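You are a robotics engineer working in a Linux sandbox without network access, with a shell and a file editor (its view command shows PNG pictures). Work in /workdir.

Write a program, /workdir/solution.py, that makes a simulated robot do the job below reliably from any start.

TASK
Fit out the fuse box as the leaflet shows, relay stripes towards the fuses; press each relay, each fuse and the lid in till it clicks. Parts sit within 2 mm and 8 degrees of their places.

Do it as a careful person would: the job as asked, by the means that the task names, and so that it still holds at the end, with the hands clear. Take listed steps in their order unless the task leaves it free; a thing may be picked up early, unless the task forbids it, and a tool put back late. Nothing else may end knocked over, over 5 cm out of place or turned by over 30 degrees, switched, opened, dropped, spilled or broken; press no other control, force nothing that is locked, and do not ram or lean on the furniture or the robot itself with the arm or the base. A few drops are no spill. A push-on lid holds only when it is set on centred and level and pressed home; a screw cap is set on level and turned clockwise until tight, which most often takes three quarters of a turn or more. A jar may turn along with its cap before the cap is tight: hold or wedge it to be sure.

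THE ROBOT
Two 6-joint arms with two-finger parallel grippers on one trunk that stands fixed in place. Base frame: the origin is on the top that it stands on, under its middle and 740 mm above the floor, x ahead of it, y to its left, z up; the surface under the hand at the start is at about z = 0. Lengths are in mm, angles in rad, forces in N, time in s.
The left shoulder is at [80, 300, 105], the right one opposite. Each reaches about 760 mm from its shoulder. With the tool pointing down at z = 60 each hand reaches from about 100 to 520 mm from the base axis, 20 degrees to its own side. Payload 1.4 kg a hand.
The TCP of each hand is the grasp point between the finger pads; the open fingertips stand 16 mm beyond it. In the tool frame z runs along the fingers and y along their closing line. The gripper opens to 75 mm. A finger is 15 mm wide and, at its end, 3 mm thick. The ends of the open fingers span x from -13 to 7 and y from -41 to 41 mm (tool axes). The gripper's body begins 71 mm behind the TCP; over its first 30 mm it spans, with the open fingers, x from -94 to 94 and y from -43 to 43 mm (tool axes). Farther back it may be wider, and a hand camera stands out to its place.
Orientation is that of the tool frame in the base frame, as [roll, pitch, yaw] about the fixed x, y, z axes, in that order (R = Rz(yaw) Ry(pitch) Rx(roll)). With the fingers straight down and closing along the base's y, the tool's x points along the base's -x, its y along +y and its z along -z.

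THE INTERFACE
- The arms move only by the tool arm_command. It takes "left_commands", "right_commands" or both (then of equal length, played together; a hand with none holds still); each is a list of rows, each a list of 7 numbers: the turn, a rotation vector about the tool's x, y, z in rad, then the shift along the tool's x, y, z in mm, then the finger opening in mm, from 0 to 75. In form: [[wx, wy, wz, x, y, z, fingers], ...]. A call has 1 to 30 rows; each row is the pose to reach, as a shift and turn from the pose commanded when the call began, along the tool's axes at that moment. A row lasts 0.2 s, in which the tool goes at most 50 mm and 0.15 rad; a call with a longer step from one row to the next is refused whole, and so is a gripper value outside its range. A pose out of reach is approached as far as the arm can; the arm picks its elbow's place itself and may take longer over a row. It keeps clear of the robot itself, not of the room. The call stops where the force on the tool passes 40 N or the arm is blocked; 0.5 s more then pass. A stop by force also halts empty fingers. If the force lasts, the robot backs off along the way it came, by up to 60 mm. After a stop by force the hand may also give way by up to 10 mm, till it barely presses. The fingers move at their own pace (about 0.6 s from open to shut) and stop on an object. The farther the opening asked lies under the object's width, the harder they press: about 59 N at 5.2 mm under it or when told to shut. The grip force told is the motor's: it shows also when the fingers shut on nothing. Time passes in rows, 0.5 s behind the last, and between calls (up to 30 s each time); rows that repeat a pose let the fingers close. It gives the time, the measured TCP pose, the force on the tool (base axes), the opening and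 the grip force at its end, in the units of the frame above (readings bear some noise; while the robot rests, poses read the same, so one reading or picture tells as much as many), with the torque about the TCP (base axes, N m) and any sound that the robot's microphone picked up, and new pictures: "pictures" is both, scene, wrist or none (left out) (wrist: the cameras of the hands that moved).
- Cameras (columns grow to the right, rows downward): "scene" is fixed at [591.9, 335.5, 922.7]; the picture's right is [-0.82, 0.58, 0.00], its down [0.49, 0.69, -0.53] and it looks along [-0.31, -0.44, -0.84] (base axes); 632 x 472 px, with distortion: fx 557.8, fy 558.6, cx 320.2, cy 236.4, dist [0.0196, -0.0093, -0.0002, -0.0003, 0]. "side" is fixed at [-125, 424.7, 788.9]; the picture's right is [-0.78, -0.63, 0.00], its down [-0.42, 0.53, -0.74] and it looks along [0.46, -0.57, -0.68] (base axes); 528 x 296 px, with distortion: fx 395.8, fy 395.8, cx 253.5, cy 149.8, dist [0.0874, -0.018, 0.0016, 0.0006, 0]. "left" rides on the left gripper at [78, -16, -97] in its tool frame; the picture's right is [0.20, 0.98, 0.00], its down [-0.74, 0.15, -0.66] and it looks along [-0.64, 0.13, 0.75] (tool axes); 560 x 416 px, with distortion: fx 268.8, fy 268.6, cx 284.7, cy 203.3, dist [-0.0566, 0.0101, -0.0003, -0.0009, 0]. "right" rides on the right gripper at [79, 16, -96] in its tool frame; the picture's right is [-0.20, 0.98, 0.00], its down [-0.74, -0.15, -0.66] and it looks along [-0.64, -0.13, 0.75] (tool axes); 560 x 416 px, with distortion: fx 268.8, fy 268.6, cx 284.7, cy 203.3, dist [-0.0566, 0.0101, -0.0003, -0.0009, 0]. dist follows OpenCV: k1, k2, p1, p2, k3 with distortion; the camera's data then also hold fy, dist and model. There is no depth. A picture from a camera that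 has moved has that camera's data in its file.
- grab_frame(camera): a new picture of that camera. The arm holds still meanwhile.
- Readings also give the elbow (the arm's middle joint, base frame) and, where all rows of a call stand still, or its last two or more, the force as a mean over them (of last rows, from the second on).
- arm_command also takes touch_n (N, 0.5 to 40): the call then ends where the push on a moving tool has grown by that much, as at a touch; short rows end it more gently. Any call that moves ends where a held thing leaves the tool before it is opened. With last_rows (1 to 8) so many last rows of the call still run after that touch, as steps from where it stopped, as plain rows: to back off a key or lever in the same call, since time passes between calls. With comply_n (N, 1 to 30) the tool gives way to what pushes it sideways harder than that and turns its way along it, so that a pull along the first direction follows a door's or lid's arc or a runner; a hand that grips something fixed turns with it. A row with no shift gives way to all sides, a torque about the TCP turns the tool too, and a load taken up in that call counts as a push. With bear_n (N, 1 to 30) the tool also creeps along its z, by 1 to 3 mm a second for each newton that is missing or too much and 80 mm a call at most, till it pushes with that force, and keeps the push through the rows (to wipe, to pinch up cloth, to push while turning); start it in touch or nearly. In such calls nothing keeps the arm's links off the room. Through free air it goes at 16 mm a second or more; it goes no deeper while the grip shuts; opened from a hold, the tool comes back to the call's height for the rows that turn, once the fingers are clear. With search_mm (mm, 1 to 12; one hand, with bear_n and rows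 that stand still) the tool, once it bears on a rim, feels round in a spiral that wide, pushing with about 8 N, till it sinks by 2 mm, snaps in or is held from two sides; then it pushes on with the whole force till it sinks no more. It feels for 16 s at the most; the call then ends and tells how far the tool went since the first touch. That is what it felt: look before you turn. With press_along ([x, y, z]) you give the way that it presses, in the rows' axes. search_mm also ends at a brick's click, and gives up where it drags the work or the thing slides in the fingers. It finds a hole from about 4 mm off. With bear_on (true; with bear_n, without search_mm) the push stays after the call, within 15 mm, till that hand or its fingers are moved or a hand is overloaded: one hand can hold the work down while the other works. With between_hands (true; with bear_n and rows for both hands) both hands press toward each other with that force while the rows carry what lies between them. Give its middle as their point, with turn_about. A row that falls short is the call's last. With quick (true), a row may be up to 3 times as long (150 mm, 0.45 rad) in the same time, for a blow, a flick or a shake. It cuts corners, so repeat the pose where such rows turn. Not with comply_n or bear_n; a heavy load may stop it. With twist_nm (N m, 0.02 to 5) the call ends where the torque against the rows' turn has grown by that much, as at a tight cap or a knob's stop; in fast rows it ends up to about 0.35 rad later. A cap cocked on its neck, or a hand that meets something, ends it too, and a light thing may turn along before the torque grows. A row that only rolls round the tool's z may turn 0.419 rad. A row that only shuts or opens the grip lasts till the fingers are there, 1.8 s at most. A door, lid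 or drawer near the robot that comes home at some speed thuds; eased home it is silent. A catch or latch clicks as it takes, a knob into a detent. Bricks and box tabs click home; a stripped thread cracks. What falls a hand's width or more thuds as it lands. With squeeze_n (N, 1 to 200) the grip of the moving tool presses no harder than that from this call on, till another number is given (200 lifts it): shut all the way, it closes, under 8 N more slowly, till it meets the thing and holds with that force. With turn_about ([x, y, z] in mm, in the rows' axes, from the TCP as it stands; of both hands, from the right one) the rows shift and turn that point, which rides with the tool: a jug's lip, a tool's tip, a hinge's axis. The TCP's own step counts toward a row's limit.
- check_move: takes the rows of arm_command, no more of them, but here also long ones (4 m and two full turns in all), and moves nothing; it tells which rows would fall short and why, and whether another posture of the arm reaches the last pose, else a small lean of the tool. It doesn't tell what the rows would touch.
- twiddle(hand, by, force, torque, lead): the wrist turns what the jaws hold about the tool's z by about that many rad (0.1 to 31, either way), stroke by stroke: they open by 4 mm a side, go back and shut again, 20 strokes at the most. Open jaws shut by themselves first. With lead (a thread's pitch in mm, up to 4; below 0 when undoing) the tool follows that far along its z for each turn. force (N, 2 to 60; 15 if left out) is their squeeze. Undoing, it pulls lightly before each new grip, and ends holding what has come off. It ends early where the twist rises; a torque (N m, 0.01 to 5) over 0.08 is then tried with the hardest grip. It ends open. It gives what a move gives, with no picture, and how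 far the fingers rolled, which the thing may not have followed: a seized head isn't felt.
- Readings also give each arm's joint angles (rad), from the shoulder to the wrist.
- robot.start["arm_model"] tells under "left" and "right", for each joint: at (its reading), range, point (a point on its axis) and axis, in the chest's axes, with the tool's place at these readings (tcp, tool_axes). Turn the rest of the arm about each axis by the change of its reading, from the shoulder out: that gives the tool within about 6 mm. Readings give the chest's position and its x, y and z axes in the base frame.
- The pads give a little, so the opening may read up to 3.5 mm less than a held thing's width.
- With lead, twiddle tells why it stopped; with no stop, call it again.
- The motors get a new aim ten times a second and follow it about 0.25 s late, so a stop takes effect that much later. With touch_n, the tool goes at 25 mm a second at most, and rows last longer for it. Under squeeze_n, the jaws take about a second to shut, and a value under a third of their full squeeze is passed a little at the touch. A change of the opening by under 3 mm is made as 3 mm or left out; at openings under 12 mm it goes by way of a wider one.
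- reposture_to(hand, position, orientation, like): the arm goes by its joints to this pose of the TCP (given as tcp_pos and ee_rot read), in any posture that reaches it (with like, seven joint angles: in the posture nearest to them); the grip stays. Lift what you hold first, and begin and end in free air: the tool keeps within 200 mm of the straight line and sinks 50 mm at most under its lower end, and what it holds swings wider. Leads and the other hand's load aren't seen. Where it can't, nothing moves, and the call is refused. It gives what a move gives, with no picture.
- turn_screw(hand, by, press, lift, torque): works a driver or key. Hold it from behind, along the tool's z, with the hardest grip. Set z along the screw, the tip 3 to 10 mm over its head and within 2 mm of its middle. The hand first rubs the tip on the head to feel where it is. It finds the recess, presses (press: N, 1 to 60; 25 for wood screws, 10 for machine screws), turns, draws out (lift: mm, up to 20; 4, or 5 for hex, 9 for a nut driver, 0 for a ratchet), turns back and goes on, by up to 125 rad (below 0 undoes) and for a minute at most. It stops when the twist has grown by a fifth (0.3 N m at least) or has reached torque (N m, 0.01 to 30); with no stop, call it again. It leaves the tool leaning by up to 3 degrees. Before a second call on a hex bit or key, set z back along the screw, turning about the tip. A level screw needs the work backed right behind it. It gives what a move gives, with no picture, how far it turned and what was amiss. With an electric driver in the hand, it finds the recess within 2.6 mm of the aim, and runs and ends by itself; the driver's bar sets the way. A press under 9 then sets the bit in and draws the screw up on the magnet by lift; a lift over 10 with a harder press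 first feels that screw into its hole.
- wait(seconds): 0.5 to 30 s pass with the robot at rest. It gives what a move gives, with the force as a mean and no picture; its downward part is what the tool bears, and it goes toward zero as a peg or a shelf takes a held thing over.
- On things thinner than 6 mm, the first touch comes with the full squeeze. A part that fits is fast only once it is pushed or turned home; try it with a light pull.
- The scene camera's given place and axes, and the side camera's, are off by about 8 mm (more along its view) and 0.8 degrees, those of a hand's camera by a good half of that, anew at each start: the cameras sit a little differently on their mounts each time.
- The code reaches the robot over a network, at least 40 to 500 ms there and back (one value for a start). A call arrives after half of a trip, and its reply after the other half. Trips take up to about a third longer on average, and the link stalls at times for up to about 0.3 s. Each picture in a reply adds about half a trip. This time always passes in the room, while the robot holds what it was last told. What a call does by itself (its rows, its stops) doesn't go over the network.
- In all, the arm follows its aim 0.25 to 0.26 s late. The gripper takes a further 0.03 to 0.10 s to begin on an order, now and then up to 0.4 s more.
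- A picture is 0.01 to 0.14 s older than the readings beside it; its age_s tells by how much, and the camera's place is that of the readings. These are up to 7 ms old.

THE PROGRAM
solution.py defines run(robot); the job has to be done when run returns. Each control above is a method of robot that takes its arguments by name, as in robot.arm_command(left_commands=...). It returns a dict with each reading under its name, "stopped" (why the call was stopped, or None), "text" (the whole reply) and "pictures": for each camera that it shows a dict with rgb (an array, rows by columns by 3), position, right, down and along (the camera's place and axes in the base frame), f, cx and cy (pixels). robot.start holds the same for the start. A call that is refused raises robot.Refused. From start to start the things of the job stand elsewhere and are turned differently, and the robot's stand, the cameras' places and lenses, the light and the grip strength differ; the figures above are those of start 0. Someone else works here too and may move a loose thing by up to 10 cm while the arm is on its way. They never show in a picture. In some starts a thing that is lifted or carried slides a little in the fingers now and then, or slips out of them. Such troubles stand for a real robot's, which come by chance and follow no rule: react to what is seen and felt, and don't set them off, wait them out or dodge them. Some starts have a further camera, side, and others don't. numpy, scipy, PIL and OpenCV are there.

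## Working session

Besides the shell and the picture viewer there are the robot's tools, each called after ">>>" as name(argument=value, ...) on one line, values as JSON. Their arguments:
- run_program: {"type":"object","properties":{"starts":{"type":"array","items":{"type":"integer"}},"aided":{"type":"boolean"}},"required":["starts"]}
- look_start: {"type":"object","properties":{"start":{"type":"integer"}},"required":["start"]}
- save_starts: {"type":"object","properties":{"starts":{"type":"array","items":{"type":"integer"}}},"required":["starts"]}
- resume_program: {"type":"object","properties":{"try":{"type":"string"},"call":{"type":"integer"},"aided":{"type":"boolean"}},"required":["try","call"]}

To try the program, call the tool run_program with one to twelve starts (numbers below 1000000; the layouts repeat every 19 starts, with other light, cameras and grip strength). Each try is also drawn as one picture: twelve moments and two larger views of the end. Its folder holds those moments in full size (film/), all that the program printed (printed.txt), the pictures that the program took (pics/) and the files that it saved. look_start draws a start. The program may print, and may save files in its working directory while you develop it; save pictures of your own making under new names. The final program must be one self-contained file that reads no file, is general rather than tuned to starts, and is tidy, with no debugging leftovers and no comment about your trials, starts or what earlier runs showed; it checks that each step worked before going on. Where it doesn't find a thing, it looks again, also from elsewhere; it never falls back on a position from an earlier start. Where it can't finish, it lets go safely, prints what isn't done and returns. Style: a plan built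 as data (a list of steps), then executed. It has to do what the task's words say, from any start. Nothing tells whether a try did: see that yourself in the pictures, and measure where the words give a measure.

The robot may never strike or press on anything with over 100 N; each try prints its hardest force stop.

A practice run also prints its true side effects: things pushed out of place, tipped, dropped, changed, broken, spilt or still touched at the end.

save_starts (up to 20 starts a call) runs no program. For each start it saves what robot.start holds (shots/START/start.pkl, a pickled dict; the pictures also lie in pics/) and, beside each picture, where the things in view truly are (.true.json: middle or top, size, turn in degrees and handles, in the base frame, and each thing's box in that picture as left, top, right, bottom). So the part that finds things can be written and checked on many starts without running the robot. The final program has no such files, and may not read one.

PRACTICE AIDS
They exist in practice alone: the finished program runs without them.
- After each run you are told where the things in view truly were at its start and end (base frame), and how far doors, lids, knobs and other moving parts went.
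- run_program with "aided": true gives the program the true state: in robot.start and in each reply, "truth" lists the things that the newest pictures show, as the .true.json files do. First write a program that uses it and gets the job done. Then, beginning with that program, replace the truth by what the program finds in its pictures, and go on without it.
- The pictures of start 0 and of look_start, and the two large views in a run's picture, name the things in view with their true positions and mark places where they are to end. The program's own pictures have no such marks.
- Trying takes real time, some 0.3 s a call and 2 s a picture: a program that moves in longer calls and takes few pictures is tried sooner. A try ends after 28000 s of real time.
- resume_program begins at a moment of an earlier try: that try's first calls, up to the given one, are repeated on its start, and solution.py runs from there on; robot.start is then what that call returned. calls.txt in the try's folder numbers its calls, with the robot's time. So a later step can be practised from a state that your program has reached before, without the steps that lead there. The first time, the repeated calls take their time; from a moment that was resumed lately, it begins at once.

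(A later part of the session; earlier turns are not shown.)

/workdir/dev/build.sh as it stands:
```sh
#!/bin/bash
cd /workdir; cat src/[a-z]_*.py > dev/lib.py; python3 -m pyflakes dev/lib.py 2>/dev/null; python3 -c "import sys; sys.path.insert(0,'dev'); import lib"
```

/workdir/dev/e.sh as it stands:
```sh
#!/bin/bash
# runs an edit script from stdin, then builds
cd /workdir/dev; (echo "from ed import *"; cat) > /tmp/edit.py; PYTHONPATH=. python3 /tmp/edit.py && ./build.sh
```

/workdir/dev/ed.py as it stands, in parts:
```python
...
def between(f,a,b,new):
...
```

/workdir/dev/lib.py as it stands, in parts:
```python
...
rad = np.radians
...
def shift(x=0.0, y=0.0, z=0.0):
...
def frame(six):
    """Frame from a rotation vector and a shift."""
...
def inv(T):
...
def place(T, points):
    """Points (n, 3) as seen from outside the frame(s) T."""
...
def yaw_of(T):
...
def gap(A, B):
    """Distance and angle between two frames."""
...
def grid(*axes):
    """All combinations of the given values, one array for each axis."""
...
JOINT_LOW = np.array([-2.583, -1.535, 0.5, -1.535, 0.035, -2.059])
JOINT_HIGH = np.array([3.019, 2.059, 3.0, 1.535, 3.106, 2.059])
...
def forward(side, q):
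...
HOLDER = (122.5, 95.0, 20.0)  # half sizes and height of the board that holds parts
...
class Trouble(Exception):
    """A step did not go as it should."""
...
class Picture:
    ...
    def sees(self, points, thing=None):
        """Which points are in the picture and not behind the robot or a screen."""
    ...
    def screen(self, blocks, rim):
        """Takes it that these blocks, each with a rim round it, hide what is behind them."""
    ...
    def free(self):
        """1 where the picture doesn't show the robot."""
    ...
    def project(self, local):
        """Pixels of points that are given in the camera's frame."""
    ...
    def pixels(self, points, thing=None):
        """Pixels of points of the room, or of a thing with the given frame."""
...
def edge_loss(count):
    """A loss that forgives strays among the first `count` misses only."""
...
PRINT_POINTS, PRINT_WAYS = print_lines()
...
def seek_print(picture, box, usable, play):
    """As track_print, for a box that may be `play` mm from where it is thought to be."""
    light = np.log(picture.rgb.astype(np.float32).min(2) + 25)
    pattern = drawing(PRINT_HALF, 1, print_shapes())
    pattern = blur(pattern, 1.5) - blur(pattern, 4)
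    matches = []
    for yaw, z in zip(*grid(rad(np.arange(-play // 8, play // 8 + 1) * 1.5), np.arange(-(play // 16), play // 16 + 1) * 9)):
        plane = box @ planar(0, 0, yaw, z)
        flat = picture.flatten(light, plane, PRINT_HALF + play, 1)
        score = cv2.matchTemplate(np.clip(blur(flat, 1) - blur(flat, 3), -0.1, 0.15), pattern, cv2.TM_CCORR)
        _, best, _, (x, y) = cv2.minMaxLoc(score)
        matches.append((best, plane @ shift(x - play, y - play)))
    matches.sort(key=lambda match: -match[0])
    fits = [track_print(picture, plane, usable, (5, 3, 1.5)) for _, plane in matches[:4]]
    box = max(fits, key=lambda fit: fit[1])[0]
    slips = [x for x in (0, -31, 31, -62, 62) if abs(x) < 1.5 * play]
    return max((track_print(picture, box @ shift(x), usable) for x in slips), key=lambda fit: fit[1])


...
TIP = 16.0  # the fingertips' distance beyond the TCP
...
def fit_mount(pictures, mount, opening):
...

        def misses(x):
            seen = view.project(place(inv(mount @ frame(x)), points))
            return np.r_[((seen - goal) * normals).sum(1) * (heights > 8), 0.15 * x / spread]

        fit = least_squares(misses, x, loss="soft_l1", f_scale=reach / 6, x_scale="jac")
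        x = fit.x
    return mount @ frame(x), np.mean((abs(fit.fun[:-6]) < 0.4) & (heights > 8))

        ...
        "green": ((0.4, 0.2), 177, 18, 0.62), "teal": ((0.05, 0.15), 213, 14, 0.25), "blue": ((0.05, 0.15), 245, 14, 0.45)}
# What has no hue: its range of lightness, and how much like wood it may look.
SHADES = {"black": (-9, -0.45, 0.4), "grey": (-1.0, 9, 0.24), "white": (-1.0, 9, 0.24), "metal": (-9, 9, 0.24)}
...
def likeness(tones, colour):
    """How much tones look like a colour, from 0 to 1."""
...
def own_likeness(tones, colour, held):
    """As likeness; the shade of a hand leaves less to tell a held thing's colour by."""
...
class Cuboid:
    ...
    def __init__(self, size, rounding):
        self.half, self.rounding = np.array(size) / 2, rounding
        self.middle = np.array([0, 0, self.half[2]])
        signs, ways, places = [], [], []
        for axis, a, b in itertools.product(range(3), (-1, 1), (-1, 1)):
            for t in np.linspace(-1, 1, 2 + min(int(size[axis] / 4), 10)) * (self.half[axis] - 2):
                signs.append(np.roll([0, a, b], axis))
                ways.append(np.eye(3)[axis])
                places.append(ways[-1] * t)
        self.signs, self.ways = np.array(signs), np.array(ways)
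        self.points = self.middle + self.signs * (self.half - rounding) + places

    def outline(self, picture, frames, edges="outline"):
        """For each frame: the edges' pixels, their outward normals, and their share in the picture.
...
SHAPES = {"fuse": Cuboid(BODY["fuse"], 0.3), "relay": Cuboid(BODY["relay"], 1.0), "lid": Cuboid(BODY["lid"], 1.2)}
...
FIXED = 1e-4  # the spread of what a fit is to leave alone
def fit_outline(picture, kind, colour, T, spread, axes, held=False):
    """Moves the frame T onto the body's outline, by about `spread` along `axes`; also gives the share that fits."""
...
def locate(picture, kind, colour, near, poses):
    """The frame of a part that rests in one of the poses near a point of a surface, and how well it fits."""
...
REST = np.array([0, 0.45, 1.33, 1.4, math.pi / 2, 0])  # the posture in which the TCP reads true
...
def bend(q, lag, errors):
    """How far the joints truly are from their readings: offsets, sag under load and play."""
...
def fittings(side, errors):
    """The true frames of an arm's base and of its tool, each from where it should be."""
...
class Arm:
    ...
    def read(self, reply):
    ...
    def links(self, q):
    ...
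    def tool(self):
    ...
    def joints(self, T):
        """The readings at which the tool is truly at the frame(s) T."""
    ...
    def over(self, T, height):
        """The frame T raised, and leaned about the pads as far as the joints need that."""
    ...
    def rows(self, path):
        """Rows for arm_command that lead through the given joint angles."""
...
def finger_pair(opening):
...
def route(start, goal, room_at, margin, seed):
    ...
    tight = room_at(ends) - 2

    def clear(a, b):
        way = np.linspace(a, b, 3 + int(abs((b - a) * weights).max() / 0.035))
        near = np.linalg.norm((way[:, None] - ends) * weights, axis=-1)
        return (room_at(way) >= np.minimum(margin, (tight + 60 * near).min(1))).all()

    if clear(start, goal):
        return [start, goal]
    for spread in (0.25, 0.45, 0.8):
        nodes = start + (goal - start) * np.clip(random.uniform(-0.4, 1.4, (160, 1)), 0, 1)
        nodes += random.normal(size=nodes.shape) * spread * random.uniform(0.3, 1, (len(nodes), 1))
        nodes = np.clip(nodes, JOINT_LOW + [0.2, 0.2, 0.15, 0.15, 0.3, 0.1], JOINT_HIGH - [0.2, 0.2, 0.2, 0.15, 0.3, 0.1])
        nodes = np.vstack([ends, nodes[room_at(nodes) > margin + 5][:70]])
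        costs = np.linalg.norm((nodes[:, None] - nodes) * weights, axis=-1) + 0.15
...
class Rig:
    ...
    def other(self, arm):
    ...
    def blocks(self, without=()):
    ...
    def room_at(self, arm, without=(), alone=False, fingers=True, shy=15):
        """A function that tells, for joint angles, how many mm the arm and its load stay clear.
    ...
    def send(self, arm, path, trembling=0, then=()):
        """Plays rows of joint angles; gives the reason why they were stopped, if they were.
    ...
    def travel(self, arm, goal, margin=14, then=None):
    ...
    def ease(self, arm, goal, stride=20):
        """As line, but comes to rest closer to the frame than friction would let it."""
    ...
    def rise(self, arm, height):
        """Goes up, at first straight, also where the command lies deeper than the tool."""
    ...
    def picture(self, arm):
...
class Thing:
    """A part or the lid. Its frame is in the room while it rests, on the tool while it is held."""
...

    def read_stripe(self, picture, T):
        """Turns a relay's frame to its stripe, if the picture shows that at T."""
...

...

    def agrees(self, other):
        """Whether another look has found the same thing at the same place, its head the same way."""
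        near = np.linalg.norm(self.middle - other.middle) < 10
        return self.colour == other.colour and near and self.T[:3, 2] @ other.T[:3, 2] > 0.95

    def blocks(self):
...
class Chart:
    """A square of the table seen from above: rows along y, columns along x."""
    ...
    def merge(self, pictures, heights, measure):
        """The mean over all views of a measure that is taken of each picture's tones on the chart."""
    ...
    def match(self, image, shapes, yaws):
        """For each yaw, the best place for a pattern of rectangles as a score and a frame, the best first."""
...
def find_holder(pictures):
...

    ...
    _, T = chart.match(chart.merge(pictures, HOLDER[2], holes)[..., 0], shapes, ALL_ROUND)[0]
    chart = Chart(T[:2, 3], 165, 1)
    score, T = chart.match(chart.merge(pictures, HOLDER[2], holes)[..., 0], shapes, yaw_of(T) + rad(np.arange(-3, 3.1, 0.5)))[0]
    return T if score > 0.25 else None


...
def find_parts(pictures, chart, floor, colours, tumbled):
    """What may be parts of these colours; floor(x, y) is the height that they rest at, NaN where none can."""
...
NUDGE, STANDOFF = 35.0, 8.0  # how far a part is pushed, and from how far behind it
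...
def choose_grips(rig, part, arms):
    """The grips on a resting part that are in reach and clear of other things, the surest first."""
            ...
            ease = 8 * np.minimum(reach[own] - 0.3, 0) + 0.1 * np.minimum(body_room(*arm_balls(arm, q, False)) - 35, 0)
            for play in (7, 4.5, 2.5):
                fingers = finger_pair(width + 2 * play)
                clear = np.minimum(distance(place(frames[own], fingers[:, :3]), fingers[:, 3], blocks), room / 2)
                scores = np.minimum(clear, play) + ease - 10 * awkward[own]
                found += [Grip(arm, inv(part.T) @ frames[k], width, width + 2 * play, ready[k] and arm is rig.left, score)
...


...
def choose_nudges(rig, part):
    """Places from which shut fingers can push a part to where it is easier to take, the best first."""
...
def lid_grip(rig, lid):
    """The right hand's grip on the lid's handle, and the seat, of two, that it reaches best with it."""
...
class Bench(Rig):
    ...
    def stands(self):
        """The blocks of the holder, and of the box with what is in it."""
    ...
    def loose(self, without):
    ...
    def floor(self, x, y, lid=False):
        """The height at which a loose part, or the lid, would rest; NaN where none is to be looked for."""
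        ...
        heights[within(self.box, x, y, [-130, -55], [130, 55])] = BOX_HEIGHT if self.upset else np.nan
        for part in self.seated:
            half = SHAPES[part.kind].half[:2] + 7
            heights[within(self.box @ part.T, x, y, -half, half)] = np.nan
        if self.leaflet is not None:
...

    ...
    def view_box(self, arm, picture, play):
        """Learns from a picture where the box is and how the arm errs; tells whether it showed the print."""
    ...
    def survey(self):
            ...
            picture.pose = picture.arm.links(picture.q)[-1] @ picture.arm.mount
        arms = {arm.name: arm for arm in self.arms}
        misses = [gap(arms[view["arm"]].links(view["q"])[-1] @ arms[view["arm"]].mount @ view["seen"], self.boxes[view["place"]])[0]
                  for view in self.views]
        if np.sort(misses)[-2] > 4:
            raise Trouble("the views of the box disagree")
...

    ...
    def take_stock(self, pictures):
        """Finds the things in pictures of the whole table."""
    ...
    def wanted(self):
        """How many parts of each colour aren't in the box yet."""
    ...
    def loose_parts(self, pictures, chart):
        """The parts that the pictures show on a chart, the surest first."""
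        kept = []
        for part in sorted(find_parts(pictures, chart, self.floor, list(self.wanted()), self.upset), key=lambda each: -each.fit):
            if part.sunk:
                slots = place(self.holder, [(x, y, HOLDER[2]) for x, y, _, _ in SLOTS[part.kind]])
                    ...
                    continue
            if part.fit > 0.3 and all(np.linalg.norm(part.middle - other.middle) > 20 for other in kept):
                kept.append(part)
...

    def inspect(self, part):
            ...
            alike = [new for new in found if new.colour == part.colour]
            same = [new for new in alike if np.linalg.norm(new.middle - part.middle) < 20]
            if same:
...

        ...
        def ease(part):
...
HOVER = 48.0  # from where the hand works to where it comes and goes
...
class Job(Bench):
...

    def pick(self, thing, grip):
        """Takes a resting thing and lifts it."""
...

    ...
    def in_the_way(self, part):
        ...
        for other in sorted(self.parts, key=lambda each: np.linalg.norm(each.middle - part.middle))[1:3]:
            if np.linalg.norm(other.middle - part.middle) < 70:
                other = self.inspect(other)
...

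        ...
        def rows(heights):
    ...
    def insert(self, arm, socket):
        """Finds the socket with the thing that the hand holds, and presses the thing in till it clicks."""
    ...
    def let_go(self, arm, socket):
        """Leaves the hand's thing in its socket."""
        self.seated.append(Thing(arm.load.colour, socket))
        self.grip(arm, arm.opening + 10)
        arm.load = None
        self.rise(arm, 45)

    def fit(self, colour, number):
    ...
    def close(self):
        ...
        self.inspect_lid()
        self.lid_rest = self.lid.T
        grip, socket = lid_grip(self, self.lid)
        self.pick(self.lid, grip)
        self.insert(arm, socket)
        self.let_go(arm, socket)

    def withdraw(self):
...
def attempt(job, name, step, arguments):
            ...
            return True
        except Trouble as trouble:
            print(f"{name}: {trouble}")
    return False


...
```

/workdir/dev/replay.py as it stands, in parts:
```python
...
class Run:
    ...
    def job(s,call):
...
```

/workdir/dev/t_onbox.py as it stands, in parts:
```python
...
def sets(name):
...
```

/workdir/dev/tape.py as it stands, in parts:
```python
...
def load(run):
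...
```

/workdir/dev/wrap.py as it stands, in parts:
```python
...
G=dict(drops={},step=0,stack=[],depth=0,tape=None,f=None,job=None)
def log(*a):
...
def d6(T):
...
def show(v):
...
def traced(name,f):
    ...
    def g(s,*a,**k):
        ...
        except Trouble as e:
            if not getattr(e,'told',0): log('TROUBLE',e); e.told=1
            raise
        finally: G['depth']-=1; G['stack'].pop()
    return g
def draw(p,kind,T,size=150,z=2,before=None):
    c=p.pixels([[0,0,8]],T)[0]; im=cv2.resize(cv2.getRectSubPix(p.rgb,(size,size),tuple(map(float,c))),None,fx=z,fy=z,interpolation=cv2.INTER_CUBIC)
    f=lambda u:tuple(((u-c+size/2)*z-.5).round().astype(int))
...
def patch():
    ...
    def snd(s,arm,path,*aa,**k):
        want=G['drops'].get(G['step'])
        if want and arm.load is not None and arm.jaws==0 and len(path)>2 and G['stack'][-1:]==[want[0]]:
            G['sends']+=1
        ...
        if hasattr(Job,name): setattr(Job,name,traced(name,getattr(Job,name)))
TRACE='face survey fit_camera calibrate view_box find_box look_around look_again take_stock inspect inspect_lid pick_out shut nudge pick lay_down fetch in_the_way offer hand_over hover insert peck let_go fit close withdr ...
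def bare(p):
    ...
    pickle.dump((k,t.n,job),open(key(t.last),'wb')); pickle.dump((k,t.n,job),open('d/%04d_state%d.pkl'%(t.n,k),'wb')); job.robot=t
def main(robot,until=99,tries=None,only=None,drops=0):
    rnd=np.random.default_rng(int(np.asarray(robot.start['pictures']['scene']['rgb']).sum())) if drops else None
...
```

```bash
cd /workdir; grep -l "heard: .*pop" runs/03[2-7]*/log.txt | head; grep -h -o "heard: .*" runs/03[2-7]*/log.txt | sort | uniq -c; dev/e.sh <<'EOF'
sub('j_job','''        self.lid_rest = self.lid.T
        grip, socket = lid_grip(self, self.lid)
''','''        grip, socket = lid_grip(self, self.lid)
        if self.upset:
            self.sound(self.lid, grip)
        self.lid_rest = self.lid.T
''')
sub('j_job','''    def pick(self, thing, grip):''','''    def sound(self, lid, grip):
        """Feels with the fingertips how high the lid lies, as it may have come off its board."""
        arm, goal = grip.arm, lid.T @ grip.frame
        self.grip(arm, grip.opening)
        self.travel(arm, arm.over(goal, HOVER))
        self.ease(arm, shift(z=-14) @ goal, 5)
        lid.T = shift(z=arm.tool[2, 3] - goal[2, 3] + 1.5) @ lid.T
        self.rise(arm, 50)

    def pick(self, thing, grip):''')
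sub('j_job','''        """Leaves the hand's thing in its socket."""
        self.seated.append(Thing(arm.load.colour, socket))
        self.grip(arm, arm.opening + 10)
        arm.load = None
        self.rise(arm, 45)
''','''        """Leaves the hand's thing in its socket, and makes sure that it doesn't pop out again."""
        thing = Thing(arm.load.colour, socket)
        self.seated.append(thing)
        self.grip(arm, arm.opening + 10)
        arm.load = None
        self.rise(arm, 45)
        if not self.clicked:
            self.seated.remove(thing)
            self.fallen = True
            raise Trouble(f"the {thing} has come loose again")
''')
sub('g_scene','''    def read_stripe(self''','''    def __str__(self):
        return "lid" if self.kind == "lid" else f"{self.colour} {self.kind}"

    def read_stripe(self''')
for v in ('thing','part','arm.load'):
    for f in ('j_job','f_rig'):
        s=open('/workdir/src/%s.py'%f).read(); open('/workdir/src/%s.py'%f,'w').write(s.replace('{%s.colour} {%s.kind}'%(v,v),'{%s}'%v))
sub('j_job','''        except Trouble as trouble:
            print(''','''        except (Trouble, ValueError, RuntimeError, cv2.error) as trouble:  # a fit to a poor picture may break down
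            print(''')
sub('dev/wrap.py',"def main(robot,until=99,tries=None,only=None,drops=0):","def main(robot,until=99,tries=None,only=None,drops=0,lid=False):\n    if lid: G['drops'][13]=('hover',1,np.random.default_rng(int(np.asarray(robot.start['pictures']['scene']['rgb']).sum())).uniform(.25,.8))")
sub('dev/wrap.py',"shut nudge pick","shut nudge sound pick")
sub('dev/wrap.py',"""            if not getattr(e,'told',0): log('TROUBLE',e); e.told=1
            raise
""","""            if not getattr(e,'told',0): log('TROUBLE',e); e.told=1
            raise
        except Exception as e:
            if not getattr(e,'told',0): log('TROUBLE EXCEPTION',traceback.format_exc()); e.told=1
            raise
""")
EOF
awk 'length>120 {print FILENAME": "$0}' src/*.py
```

```text
      3 heard: None
    503 heard: snap
src/c_sight.py:         fit = least_squares(lambda x: np.r_[((picture.pixels(points, box @ frame(x)) - goal) * normals).sum(1), 0.6 * x / spread],
src/c_sight.py:     for yaw, z in zip(*grid(rad(np.arange(-play // 8, play // 8 + 1) * 1.5), np.arange(-(play // 16), play // 16 + 1) * 9)):
src/c_sight.py:     corners = [(-37, 1.4, -18), (-20.2, 0.1, 0), (-6, 0, TIP), (5, 0, TIP), (5, 2.8, TIP), (5, 7.63, -10.8), (5, 16.55, -32)]
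src/c_thing.py: HUES = {"red": ((0.03, -0.08), 34, 12, 0.42), "orange": ((0.42, 0), 83, 10, 0.55), "yellow": ((0.06, 0.1), 89, 11, 0.53),
src/c_thing.py:         "green": ((0.4, 0.2), 177, 18, 0.62), "teal": ((0.05, 0.15), 213, 14, 0.25), "blue": ((0.05, 0.15), 245, 14, 0.45)}
src/c_thing.py:         normals *= np.sign(((at - picture.project(place(seen, self.middle + up * self.half))) * normals).sum(-1))[..., None]
src/c_thing.py:     fits = own_likeness(inner, colour, held) * contrast * (1 - (0.3 if colour in SHADES else 0.8) * likeness(outer, colour))
src/c_thing.py:     x, own, beside = (0, [-8.25, -8.25, 8.25, 8.25], [-15, -1, 1, 15]) if kind == "fuse" else (6, [-6, -2, 2, 6], [-15, -16, 16, 15])
src/c_thing.py:     """The true frame of a relay whose head is seen from close by near the frame T, or None if its stripe doesn't show."""
src/c_thing.py:     """Of the turns about the upright that leave a body's outline alike, the one that its marks bear out, and how clearly."""
src/c_thing.py:     return fit_outline(picture, kind, colour, T, np.r_[np.where(upward, 0.1, FIXED), np.where(upward, FIXED, 4)], shift(*SHAPES[kind].middle))
src/c_thing.py:     slid, stayed = (fit_outline(picture, thing.kind, colour, each, [FIXED] * 3 + [0.5, 0.3, FIXED], inv(each) @ axes, True)
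src/d_arm.py:     base, tool = frame([*errors[16:18] + rad([-0.17 * side, -0.85]), 0, 0, 0, 0]), frame(errors[6:12]) @ shift(0.7, 0, -1.1)
src/e_room.py:         nodes = np.clip(nodes, JOINT_LOW + [0.2, 0.2, 0.15, 0.15, 0.3, 0.1], JOINT_HIGH - [0.2, 0.2, 0.2, 0.15, 0.3, 0.1])
src/f_rig.py:             short = re.search(r"\(row (\d+):", self.robot.check_move(**{arm.name + "_commands": arm.rows(path)})["text"])
src/f_rig.py:         yaw, tilt, roll, far = grid(rad(np.arange(0, 360, 15)), rad(np.arange(-45, 46, 15)), rad(np.arange(-30, 31, 15)), distances)
src/g_scene.py:         self.x, self.y = np.meshgrid(*(c + np.arange(0, 2 * h, step) for c, h in zip(self.corner, np.broadcast_to(half, 2))))
src/g_scene.py:         total, weight = 0 * np.atleast_3d(measure(np.zeros(self.x.shape + (3,), np.float32))), np.full(self.x.shape + (1,), 1e-3, np.float32)
src/g_scene.py:             turned = cv2.warpAffine(pattern, cv2.getRotationMatrix2D((size // 2, size // 2), -math.degrees(yaw), 1), (size, size))
src/g_scene.py:     shapes = [(0, 0, 110, 85, -0.05)] + [(x, y, a + 4, b + 4, -0.3) for x, y, a, b in slots] + [(*slot, 1) for slot in slots]
src/g_scene.py:     score, T = chart.match(chart.merge(pictures, HOLDER[2], holes)[..., 0], shapes, yaw_of(T) + rad(np.arange(-3, 3.1, 0.5)))[0]
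src/h_plan.py:         holds = [(1, [0, 0, 6], wide)] + [(2, [0, y, (tall - pins) / 2], tall + pins) for y in ((-8, 8) if part.kind == "fuse" else (0,))]
src/h_plan.py:         yaw, tilt, roll = grid(math.atan2(-T[0, axis], T[1, axis]) + np.array([0, math.pi]), rad(tilts), rad([-5, 0, 5]))
src/h_plan.py:                 found += [Grip(arm, inv(part.T) @ frames[k], width, width + 2 * play, ready[k] and arm is rig.left, score)
src/h_plan.py:         if free.min() < min(free[0], 2) - 2 or not rig.floor(*(part.middle + NUDGE * way)[:2, None])[0] < part.level + 2:
src/h_plan.py:             room = rig.room_at(arm, alone=True, fingers=False, shy=10)(arm.joints(np.array([starts[own], ends[own]]))).min(0)
src/h_plan.py:     index, yaw, raised, rolled = grid(np.argsort(-handy)[:40], rad(np.arange(0, 360, 30)), rad([-60, -30, -20, -10, 0, 10, 20, 30, 45, 60]),
src/h_plan.py:     """How far the joints stay from their limits while a thing is brought to the frame T and pressed home, with each grip."""
src/h_plan.py:         tools = [(arm, room, frames @ grip @ shift(z=-back)) for arm, room, grip in zip(rig.arms, rooms, grips) for back in (0, 55)]
src/h_plan.py:         order = np.argsort(-(np.minimum(scores, 0.35) - (frames[:, 2, 3] + stretch) / 1500 + np.minimum(bare, 50) / 800))[:15]
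src/i_bench.py:             blocks += [(self.box @ T, half) for part in self.seated for T, half in part.blocks()[:1 + (part.kind == "lid")]]
src/i_bench.py:         return [b for thing in self.parts + [self.lid] if thing is not None and thing not in without for b in thing.blocks()]
src/i_bench.py:         if not self.boxes or np.linalg.norm(place(box, PRINT_POINTS) - place(self.box, PRINT_POINTS), axis=1).max() > play:
src/i_bench.py:         misses = [gap(arms[view["arm"]].links(view["q"])[-1] @ arms[view["arm"]].mount @ view["seen"], self.boxes[view["place"]])[0]
src/i_bench.py:         for part in sorted(find_parts(pictures, chart, self.floor, list(self.wanted()), self.upset), key=lambda each: -each.fit):
src/i_bench.py:             self.parts = found + [old for old in self.parts if all(np.linalg.norm(new.middle - old.middle) > 20 for new in found)]
src/i_bench.py:             T, share = max((locate(picture, "lid", "black", near, ["sunk"]) for near in guesses), key=lambda fit: fit[1])
src/i_bench.py:             return max([grip.score + 3 * grip.ready for grip in choose_grips(self, part, self.arms)], default=-9) + 10 * min(part.fit, 0.6)
src/j_job.py:         picture, shape = self.picture(arm).screen(self.stands() + self.loose((thing, self.lid)), -1.5), SHAPES[thing.kind]
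src/j_job.py:         shown, shares = picture.sees(shape.points + 0.5 * shape.signs * [1, 0, 1], thing.T), shape.outline(picture, thing.T)[2]
src/j_job.py:         if self.send(arm, aside) or self.send(arm, rows(np.r_[3, 3, np.linspace(2.5, 0.2, 14)]), 14, rows([-1, -2.5, -4, -5])):
```

```bash
cd /workdir; cp dev/lib.py dev/lib_old.py; dev/e.sh <<'EOF'
sub('c_sight','''        fit = least_squares(lambda x: np.r_[((picture.pixels(points, box @ frame(x)) - goal) * normals).sum(1), 0.6 * x / spread],
                            x, loss=edge_loss(len(goal)), f_scale=reach / 5, x_scale=[0.01] * 3 + [1] * 3, max_nfev=15)
''','''
        def misses(x):
            return np.r_[((picture.pixels(points, box @ frame(x)) - goal) * normals).sum(1), 0.6 * x / spread]

        fit = least_squares(misses, x, loss=edge_loss(len(goal)), f_scale=reach / 5,
                            x_scale=[0.01] * 3 + [1] * 3, max_nfev=15)
''')
sub('c_sight','''    matches = []
    for yaw, z in zip(*grid(rad(np.arange(-play // 8, play // 8 + 1) * 1.5), np.arange(-(play // 16), play // 16 + 1) * 9)):
''','''    yaws, heights = rad(np.arange(-play // 8, play // 8 + 1) * 1.5), np.arange(-(play // 16), play // 16 + 1) * 9
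    matches = []
    for yaw, z in itertools.product(yaws, heights):
''')
sub('c_sight','''(5, 0, TIP), (5, 2.8, TIP), (5, 7.63, -10.8), (5, 16.55, -32)]''','''(5, 0, TIP),
               (5, 2.8, TIP), (5, 7.63, -10.8), (5, 16.55, -32)]''')
between('c_thing','HUES = {','# What has no hue','''HUES = {"red": ((0.03, -0.08), 34, 12, 0.42), "orange": ((0.42, 0), 83, 10, 0.55),
        "yellow": ((0.06, 0.1), 89, 11, 0.53), "green": ((0.4, 0.2), 177, 18, 0.62),
        "teal": ((0.05, 0.15), 213, 14, 0.25), "blue": ((0.05, 0.15), 245, 14, 0.45)}
''')
sub('c_thing','''        normals *= np.sign(((at - picture.project(place(seen, self.middle + up * self.half))) * normals).sum(-1))[..., None]
''','''        outward = at - picture.project(place(seen, self.middle + up * self.half))
        normals *= np.sign((outward * normals).sum(-1))[..., None]
''')
sub('c_thing','''    fits = own_likeness(inner, colour, held) * contrast * (1 - (0.3 if colour in SHADES else 0.8) * likeness(outer, colour))
''','''    spill = (0.3 if colour in SHADES else 0.8) * likeness(outer, colour)
    fits = own_likeness(inner, colour, held) * contrast * (1 - spill)
''')
sub('c_thing','''    x, own, beside = (0, [-8.25, -8.25, 8.25, 8.25], [-15, -1, 1, 15]) if kind == "fuse" else (6, [-6, -2, 2, 6], [-15, -16, 16, 15])
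''','''    x, own, beside = {"fuse": (0, [-8.25, -8.25, 8.25, 8.25], [-15, -1, 1, 15]),
                      "relay": (6, [-6, -2, 2, 6], [-15, -16, 16, 15])}[kind]
''')
sub('c_thing','''"""The true frame of a relay whose head is seen from close by near the frame T, or None if its stripe doesn't show."""''','''"""The true frame of a relay whose head is seen close up near the frame T; None if its stripe doesn't show."""''')
sub('c_thing','''"""Of the turns about the upright that leave a body's outline alike, the one that its marks bear out, and how clearly."""''','''"""Of the turns that leave a resting body's outline alike, the one that its marks bear out, and how clearly."""''')
sub('c_thing','''    return fit_outline(picture, kind, colour, T, np.r_[np.where(upward, 0.1, FIXED), np.where(upward, FIXED, 4)], shift(*SHAPES[kind].middle))
''','''    spread = np.r_[np.where(upward, 0.1, FIXED), np.where(upward, FIXED, 4)]
    return fit_outline(picture, kind, colour, T, spread, shift(*SHAPES[kind].middle))
''')
sub('c_thing','''    slid, stayed = (fit_outline(picture, thing.kind, colour, each, [FIXED] * 3 + [0.5, 0.3, FIXED], inv(each) @ axes, True)
''','''    spread = [FIXED] * 3 + [0.5, 0.3, FIXED]
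    slid, stayed = (fit_outline(picture, thing.kind, colour, each, spread, inv(each) @ axes, True)
''')
sub('d_arm','''    base, tool = frame([*errors[16:18] + rad([-0.17 * side, -0.85]), 0, 0, 0, 0]), frame(errors[6:12]) @ shift(0.7, 0, -1.1)
    drift = (base @ forward(side, REST + bend(REST, 0, errors)) @ frame(errors[6:12]) - forward(side, REST))[:3, 3]
    return shift(*errors[18:] - drift) @ base, tool
''','''    base, tool = frame([*errors[16:18] + rad([-0.17 * side, -0.85]), 0, 0, 0, 0]), frame(errors[6:12])
    drift = (base @ forward(side, REST + bend(REST, 0, errors)) @ tool - forward(side, REST))[:3, 3]
    return shift(*errors[18:] - drift) @ base, tool @ shift(0.7, 0, -1.1)
''')
sub('e_room','''        nodes = np.clip(nodes, JOINT_LOW + [0.2, 0.2, 0.15, 0.15, 0.3, 0.1], JOINT_HIGH - [0.2, 0.2, 0.2, 0.15, 0.3, 0.1])
''','''        nodes = np.clip(nodes, low, high)
''')
sub('e_room','''        return [start, goal]
''','''        return [start, goal]
    low, high = JOINT_LOW + [0.2, 0.2, 0.15, 0.15, 0.3, 0.1], JOINT_HIGH - [0.2, 0.2, 0.2, 0.15, 0.3, 0.1]
''')
sub('f_rig','''            short = re.search(r"\\(row (\\d+):", self.robot.check_move(**{arm.name + "_commands": arm.rows(path)})["text"])
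        except self.robot.Refused:
            return True
''','''            reply = self.robot.check_move(**{arm.name + "_commands": arm.rows(path)})
        except self.robot.Refused:
            return True
        short = re.search(r"\\(row (\\d+):", reply["text"])
''')
sub('f_rig','''        yaw, tilt, roll, far = grid(rad(np.arange(0, 360, 15)), rad(np.arange(-45, 46, 15)), rad(np.arange(-30, 31, 15)), distances)
''','''        yaw, tilt, roll, far = grid(rad(np.arange(0, 360, 15)), rad(np.arange(-45, 46, 15)),
                                    rad(np.arange(-30, 31, 15)), distances)
''')
sub('g_scene','''        self.x, self.y = np.meshgrid(*(c + np.arange(0, 2 * h, step) for c, h in zip(self.corner, np.broadcast_to(half, 2))))
''','''        spans = zip(self.corner, np.broadcast_to(half, 2))
        self.x, self.y = np.meshgrid(*(start + np.arange(0, 2 * h, step) for start, h in spans))
''')
sub('g_scene','''        total, weight = 0 * np.atleast_3d(measure(np.zeros(self.x.shape + (3,), np.float32))), np.full(self.x.shape + (1,), 1e-3, np.float32)
''','''        total = 0 * np.atleast_3d(measure(np.zeros(self.x.shape + (3,), np.float32)))
        weight = np.full(self.x.shape + (1,), 1e-3, np.float32)
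''')
sub('g_scene','''            turned = cv2.warpAffine(pattern, cv2.getRotationMatrix2D((size // 2, size // 2), -math.degrees(yaw), 1), (size, size))
''','''            turning = cv2.getRotationMatrix2D((size // 2, size // 2), -math.degrees(yaw), 1)
            turned = cv2.warpAffine(pattern, turning, (size, size))
''')
sub('g_scene','''    shapes = [(0, 0, 110, 85, -0.05)] + [(x, y, a + 4, b + 4, -0.3) for x, y, a, b in slots] + [(*slot, 1) for slot in slots]
''','''    rims = [(x, y, a + 4, b + 4, -0.3) for x, y, a, b in slots]
    shapes = [(0, 0, 110, 85, -0.05)] + rims + [(*slot, 1) for slot in slots]
''')
sub('g_scene','''    chart = Chart(T[:2, 3], 165, 1)
    score, T = chart.match(chart.merge(pictures, HOLDER[2], holes)[..., 0], shapes, yaw_of(T) + rad(np.arange(-3, 3.1, 0.5)))[0]
''','''    chart, yaws = Chart(T[:2, 3], 165, 1), yaw_of(T) + rad(np.arange(-3, 3.1, 0.5))
    score, T = chart.match(chart.merge(pictures, HOLDER[2], holes)[..., 0], shapes, yaws)[0]
''')
sub('h_plan','''        holds = [(1, [0, 0, 6], wide)] + [(2, [0, y, (tall - pins) / 2], tall + pins) for y in ((-8, 8) if part.kind == "fuse" else (0,))]
''','''        blades = (-8, 8) if part.kind == "fuse" else (0,)
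        holds = [(1, [0, 0, 6], wide)] + [(2, [0, y, (tall - pins) / 2], tall + pins) for y in blades]
''')
sub('h_plan','''        yaw, tilt, roll = grid(math.atan2(-T[0, axis], T[1, axis]) + np.array([0, math.pi]), rad(tilts), rad([-5, 0, 5]))
''','''        across = math.atan2(-T[0, axis], T[1, axis])
        yaw, tilt, roll = grid([across, across + math.pi], rad(tilts), rad([-5, 0, 5]))
''')
sub('h_plan','''            for play in (7, 4.5, 2.5):
                fingers = finger_pair(width + 2 * play)
''','''            for play in (7, 4.5, 2.5):
                opening = width + 2 * play
                fingers = finger_pair(opening)
''')
sub('h_plan','width, width + 2 * play, ready[k]','width, opening, ready[k]')
sub('h_plan','''        if free.min() < min(free[0], 2) - 2 or not rig.floor(*(part.middle + NUDGE * way)[:2, None])[0] < part.level + 2:
''','''        level = rig.floor(*(part.middle + NUDGE * way)[:2, None])[0]
        if free.min() < min(free[0], 2) - 2 or not level < part.level + 2:
''')
sub('h_plan','''            room = rig.room_at(arm, alone=True, fingers=False, shy=10)(arm.joints(np.array([starts[own], ends[own]]))).min(0)
''','''            q = arm.joints(np.array([starts[own], ends[own]]))
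            room = rig.room_at(arm, alone=True, fingers=False, shy=10)(q).min(0)
''')
sub('h_plan','''    index, yaw, raised, rolled = grid(np.argsort(-handy)[:40], rad(np.arange(0, 360, 30)), rad([-60, -30, -20, -10, 0, 10, 20, 30, 45, 60]),
''','''    index, yaw, raised, rolled = grid(np.argsort(-handy)[:40], rad(np.arange(0, 360, 30)),
                                      rad([-60, -30, -20, -10, 0, 10, 20, 30, 45, 60]),
''')
sub('h_plan','''"""How far the joints stay from their limits while a thing is brought to the frame T and pressed home, with each grip."""''','''"""For each grip, how far the joints stay from their limits while a thing is pressed home at the frame T."""''')
sub('h_plan','''        tools = [(arm, room, frames @ grip @ shift(z=-back)) for arm, room, grip in zip(rig.arms, rooms, grips) for back in (0, 55)]
''','''        tools = [(arm, room, frames @ grip @ shift(z=-back))
                 for arm, room, grip in zip(rig.arms, rooms, grips) for back in (0, 55)]
''')
sub('h_plan','''        order = np.argsort(-(np.minimum(scores, 0.35) - (frames[:, 2, 3] + stretch) / 1500 + np.minimum(bare, 50) / 800))[:15]
''','''        merits = np.minimum(scores, 0.35) - (frames[:, 2, 3] + stretch) / 1500 + np.minimum(bare, 50) / 800
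        order = np.argsort(-merits)[:15]
''')
sub('i_bench','''            blocks += [(self.box @ T, half) for part in self.seated for T, half in part.blocks()[:1 + (part.kind == "lid")]]
''','''            for part in self.seated:
                blocks += [(self.box @ T, half) for T, half in part.blocks()[:1 + (part.kind == "lid")]]
''')
sub('i_bench','''        return [b for thing in self.parts + [self.lid] if thing is not None and thing not in without for b in thing.blocks()]
''','''        """The blocks of the loose things."""
        things = [thing for thing in self.parts + [self.lid] if thing is not None and thing not in without]
        return [each for thing in things for each in thing.blocks()]
''')
sub('i_bench','''        if not self.boxes or np.linalg.norm(place(box, PRINT_POINTS) - place(self.box, PRINT_POINTS), axis=1).max() > play:
''','''        if not self.boxes or np.linalg.norm(place(box - self.box, PRINT_POINTS), axis=1).max() > play:
''')
sub('i_bench','''        arms = {arm.name: arm for arm in self.arms}
        misses = [gap(arms[view["arm"]].links(view["q"])[-1] @ arms[view["arm"]].mount @ view["seen"], self.boxes[view["place"]])[0]
                  for view in self.views]
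''','''        misses = [gap(arm.links(view["q"])[-1] @ arm.mount @ view["seen"], self.boxes[view["place"]])[0]
                  for arm in self.arms for view in self.views if view["arm"] == arm.name]
''')
sub('i_bench','''        kept = []
        for part in sorted(find_parts(pictures, chart, self.floor, list(self.wanted()), self.upset), key=lambda each: -each.fit):
''','''        found, kept = find_parts(pictures, chart, self.floor, list(self.wanted()), self.upset), []
        for part in sorted(found, key=lambda each: -each.fit):
''')
sub('i_bench','all(np.linalg.norm(part.middle - other.middle) > 20 for other in kept)','not any(map(part.near, kept))')
sub('i_bench','''[old for old in self.parts if all(np.linalg.norm(new.middle - old.middle) > 20 for new in found)]''','''[old for old in self.parts if not any(map(old.near, found))]''')
sub('i_bench','''[new for new in alike if np.linalg.norm(new.middle - part.middle) < 20]''','''[new for new in alike if new.near(part)]''')
sub('g_scene','''    def agrees(self, other):''','''    def near(self, other, reach=20):
        return np.linalg.norm(self.middle - other.middle) < reach

    def agrees(self, other):''')
sub('g_scene','''        near = np.linalg.norm(self.middle - other.middle) < 10
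        return self.colour == other.colour and near and''','''        return self.colour == other.colour and self.near(other, 10) and''')
sub('j_job','if np.linalg.norm(other.middle - part.middle) < 70:','if other.near(part, 70):')
sub('i_bench','''            T, share = max((locate(picture, "lid", "black", near, ["sunk"]) for near in guesses), key=lambda fit: fit[1])
''','''            fits = [locate(picture, "lid", "black", near, ["sunk"]) for near in guesses]
            T, share = max(fits, key=lambda fit: fit[1])
''')
sub('i_bench','''            return max([grip.score + 3 * grip.ready for grip in choose_grips(self, part, self.arms)], default=-9) + 10 * min(part.fit, 0.6)
''','''            scores = [grip.score + 3 * grip.ready for grip in choose_grips(self, part, self.arms)]
            return max(scores, default=-9) + 10 * min(part.fit, 0.6)
''')
sub('j_job','''        picture, shape = self.picture(arm).screen(self.stands() + self.loose((thing, self.lid)), -1.5), SHAPES[thing.kind]
        shown, shares = picture.sees(shape.points + 0.5 * shape.signs * [1, 0, 1], thing.T), shape.outline(picture, thing.T)[2]
''','''        picture = self.picture(arm).screen(self.stands() + self.loose((thing, self.lid)), -1.5)
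        shape = SHAPES[thing.kind]
        shown, shares = picture.sees(shape.rim, thing.T), shape.outline(picture, thing.T)[2]
''')
sub('c_thing','shape.points + 0.5 * shape.signs * [1, 0, 1]','shape.rim',0)
sub('c_thing','''(self.half - rounding) + places
''','''(self.half - rounding) + places
        self.rim = self.points + 0.5 * self.signs * [1, 0, 1]  # just outside it, where no finger touches it
''')
sub('j_job','''        if self.send(arm, aside) or self.send(arm, rows(np.r_[3, 3, np.linspace(2.5, 0.2, 14)]), 14, rows([-1, -2.5, -4, -5])):
''','''        sinking = np.r_[3, 3, np.linspace(2.5, 0.2, 14)]
        if self.send(arm, aside) or self.send(arm, rows(sinking), 14, rows([-1, -2.5, -4, -5])):
''')
EOF
awk 'length>120 {print FILENAME": "$0}' src/*.py; wc dev/lib.py
cat > solution.py <<'EOF'
import sys
sys.path.insert(0,'/workdir/dev')
import wrap
def run(robot): wrap.main(robot,tries=4,only=[13,14],lid=True)
EOF
cat > dev/t_same.py <<'EOF'
import sys; sys.path.insert(0,'/workdir/dev')
from t_onbox import *
import lib_old
r=Run('037_start104'); c,pics=sets('037_start104')[0]; job=r.job(c+1)
job.take_stock(pics); print([show(p) for p in job.parts+[job.lid]], d6(job.holder))
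for p in job.parts[:4]: print([show(g) for g in choose_grips(job,p,job.arms)[:2]],[show(g) for g in choose_nudges(job,p)[:1]])
print(job.view_box(job.right,pics[1],24), lib.seek_print(pics[1],job.box,np.ones(len(PRINT_POINTS),bool),24)[1],lib_old.seek_print(pics[1],job.box,np.ones(len(PRINT_POINTS),bool),24)[1])
print(abs(np.array(lib.fittings(1,job.right.errors))-lib_old.fittings(1,job.right.errors)).max())
EOF
python3 dev/t_same.py
```

```text
  2408  15361 118434 dev/lib.py
['<blue [402.1  16.7   4.3] z[-1.  -0.1 -0. ] fit0.99>', '<red [139.5 215.7   4.3] z[-0.4 -0.9 -0. ] fit0.97>', '<green [567.6 129.1   4.3] z[-0.5  0.9 -0. ] fit0.92>', '<white [386.5 107.2  33. ] z[-0. -0.  1.] fit0.91>', '<teal [293.2  29.5  14. ] z[-0.  1. -0.] fit0.90>', '<green [324.5 116.8  31. ] z[ 0. -0.  1.] fit0.88>', '<orange [324.  163.2  31. ] z[-0.  0.  1.] fit0.84>', '<yellow [325.8  28.5   4.3] z[-1.   0.1  0. ] fit0.81>', '<red [527.1 291.1   4.3] z[0.5 0.9 0. ] fit0.76>', '<yellow [113.3 -28.    4.3] z[0.6 0.8 0. ] fit0.62>', '<grey [388.2 170.6  33. ] z[ 0. -0.  1.] fit0.58>', '<grey [167.4  63.9  14. ] z[-0.7 -0.7  0. ] fit0.56>', '<black [ 318.8 -456.2   64. ] z[0. 0. 1.] fit1.00>'] [  0.    0.    0.  354.5 140.5   0. ]
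['<grip right w34 o48 ready0 s3.7>', '<grip right w34 o48 ready0 s3.0>'] ['<grip right w0 o0 ready0 s5.2>[-1.  -0.3  0. ]']
['<grip left w29 o43 ready0 s4.8>', '<grip left w29 o43 ready0 s4.7>'] ['<grip left w0 o0 ready0 s3.9>[-0.3 -1.   0. ]']
[] ['<grip left w0 o0 ready0 s4.1>[-1.   0.3  0. ]']
['<grip left w28 o42 ready0 s6.9>', '<grip left w28 o42 ready0 s6.9>'] []
True 276 276
0.0
```

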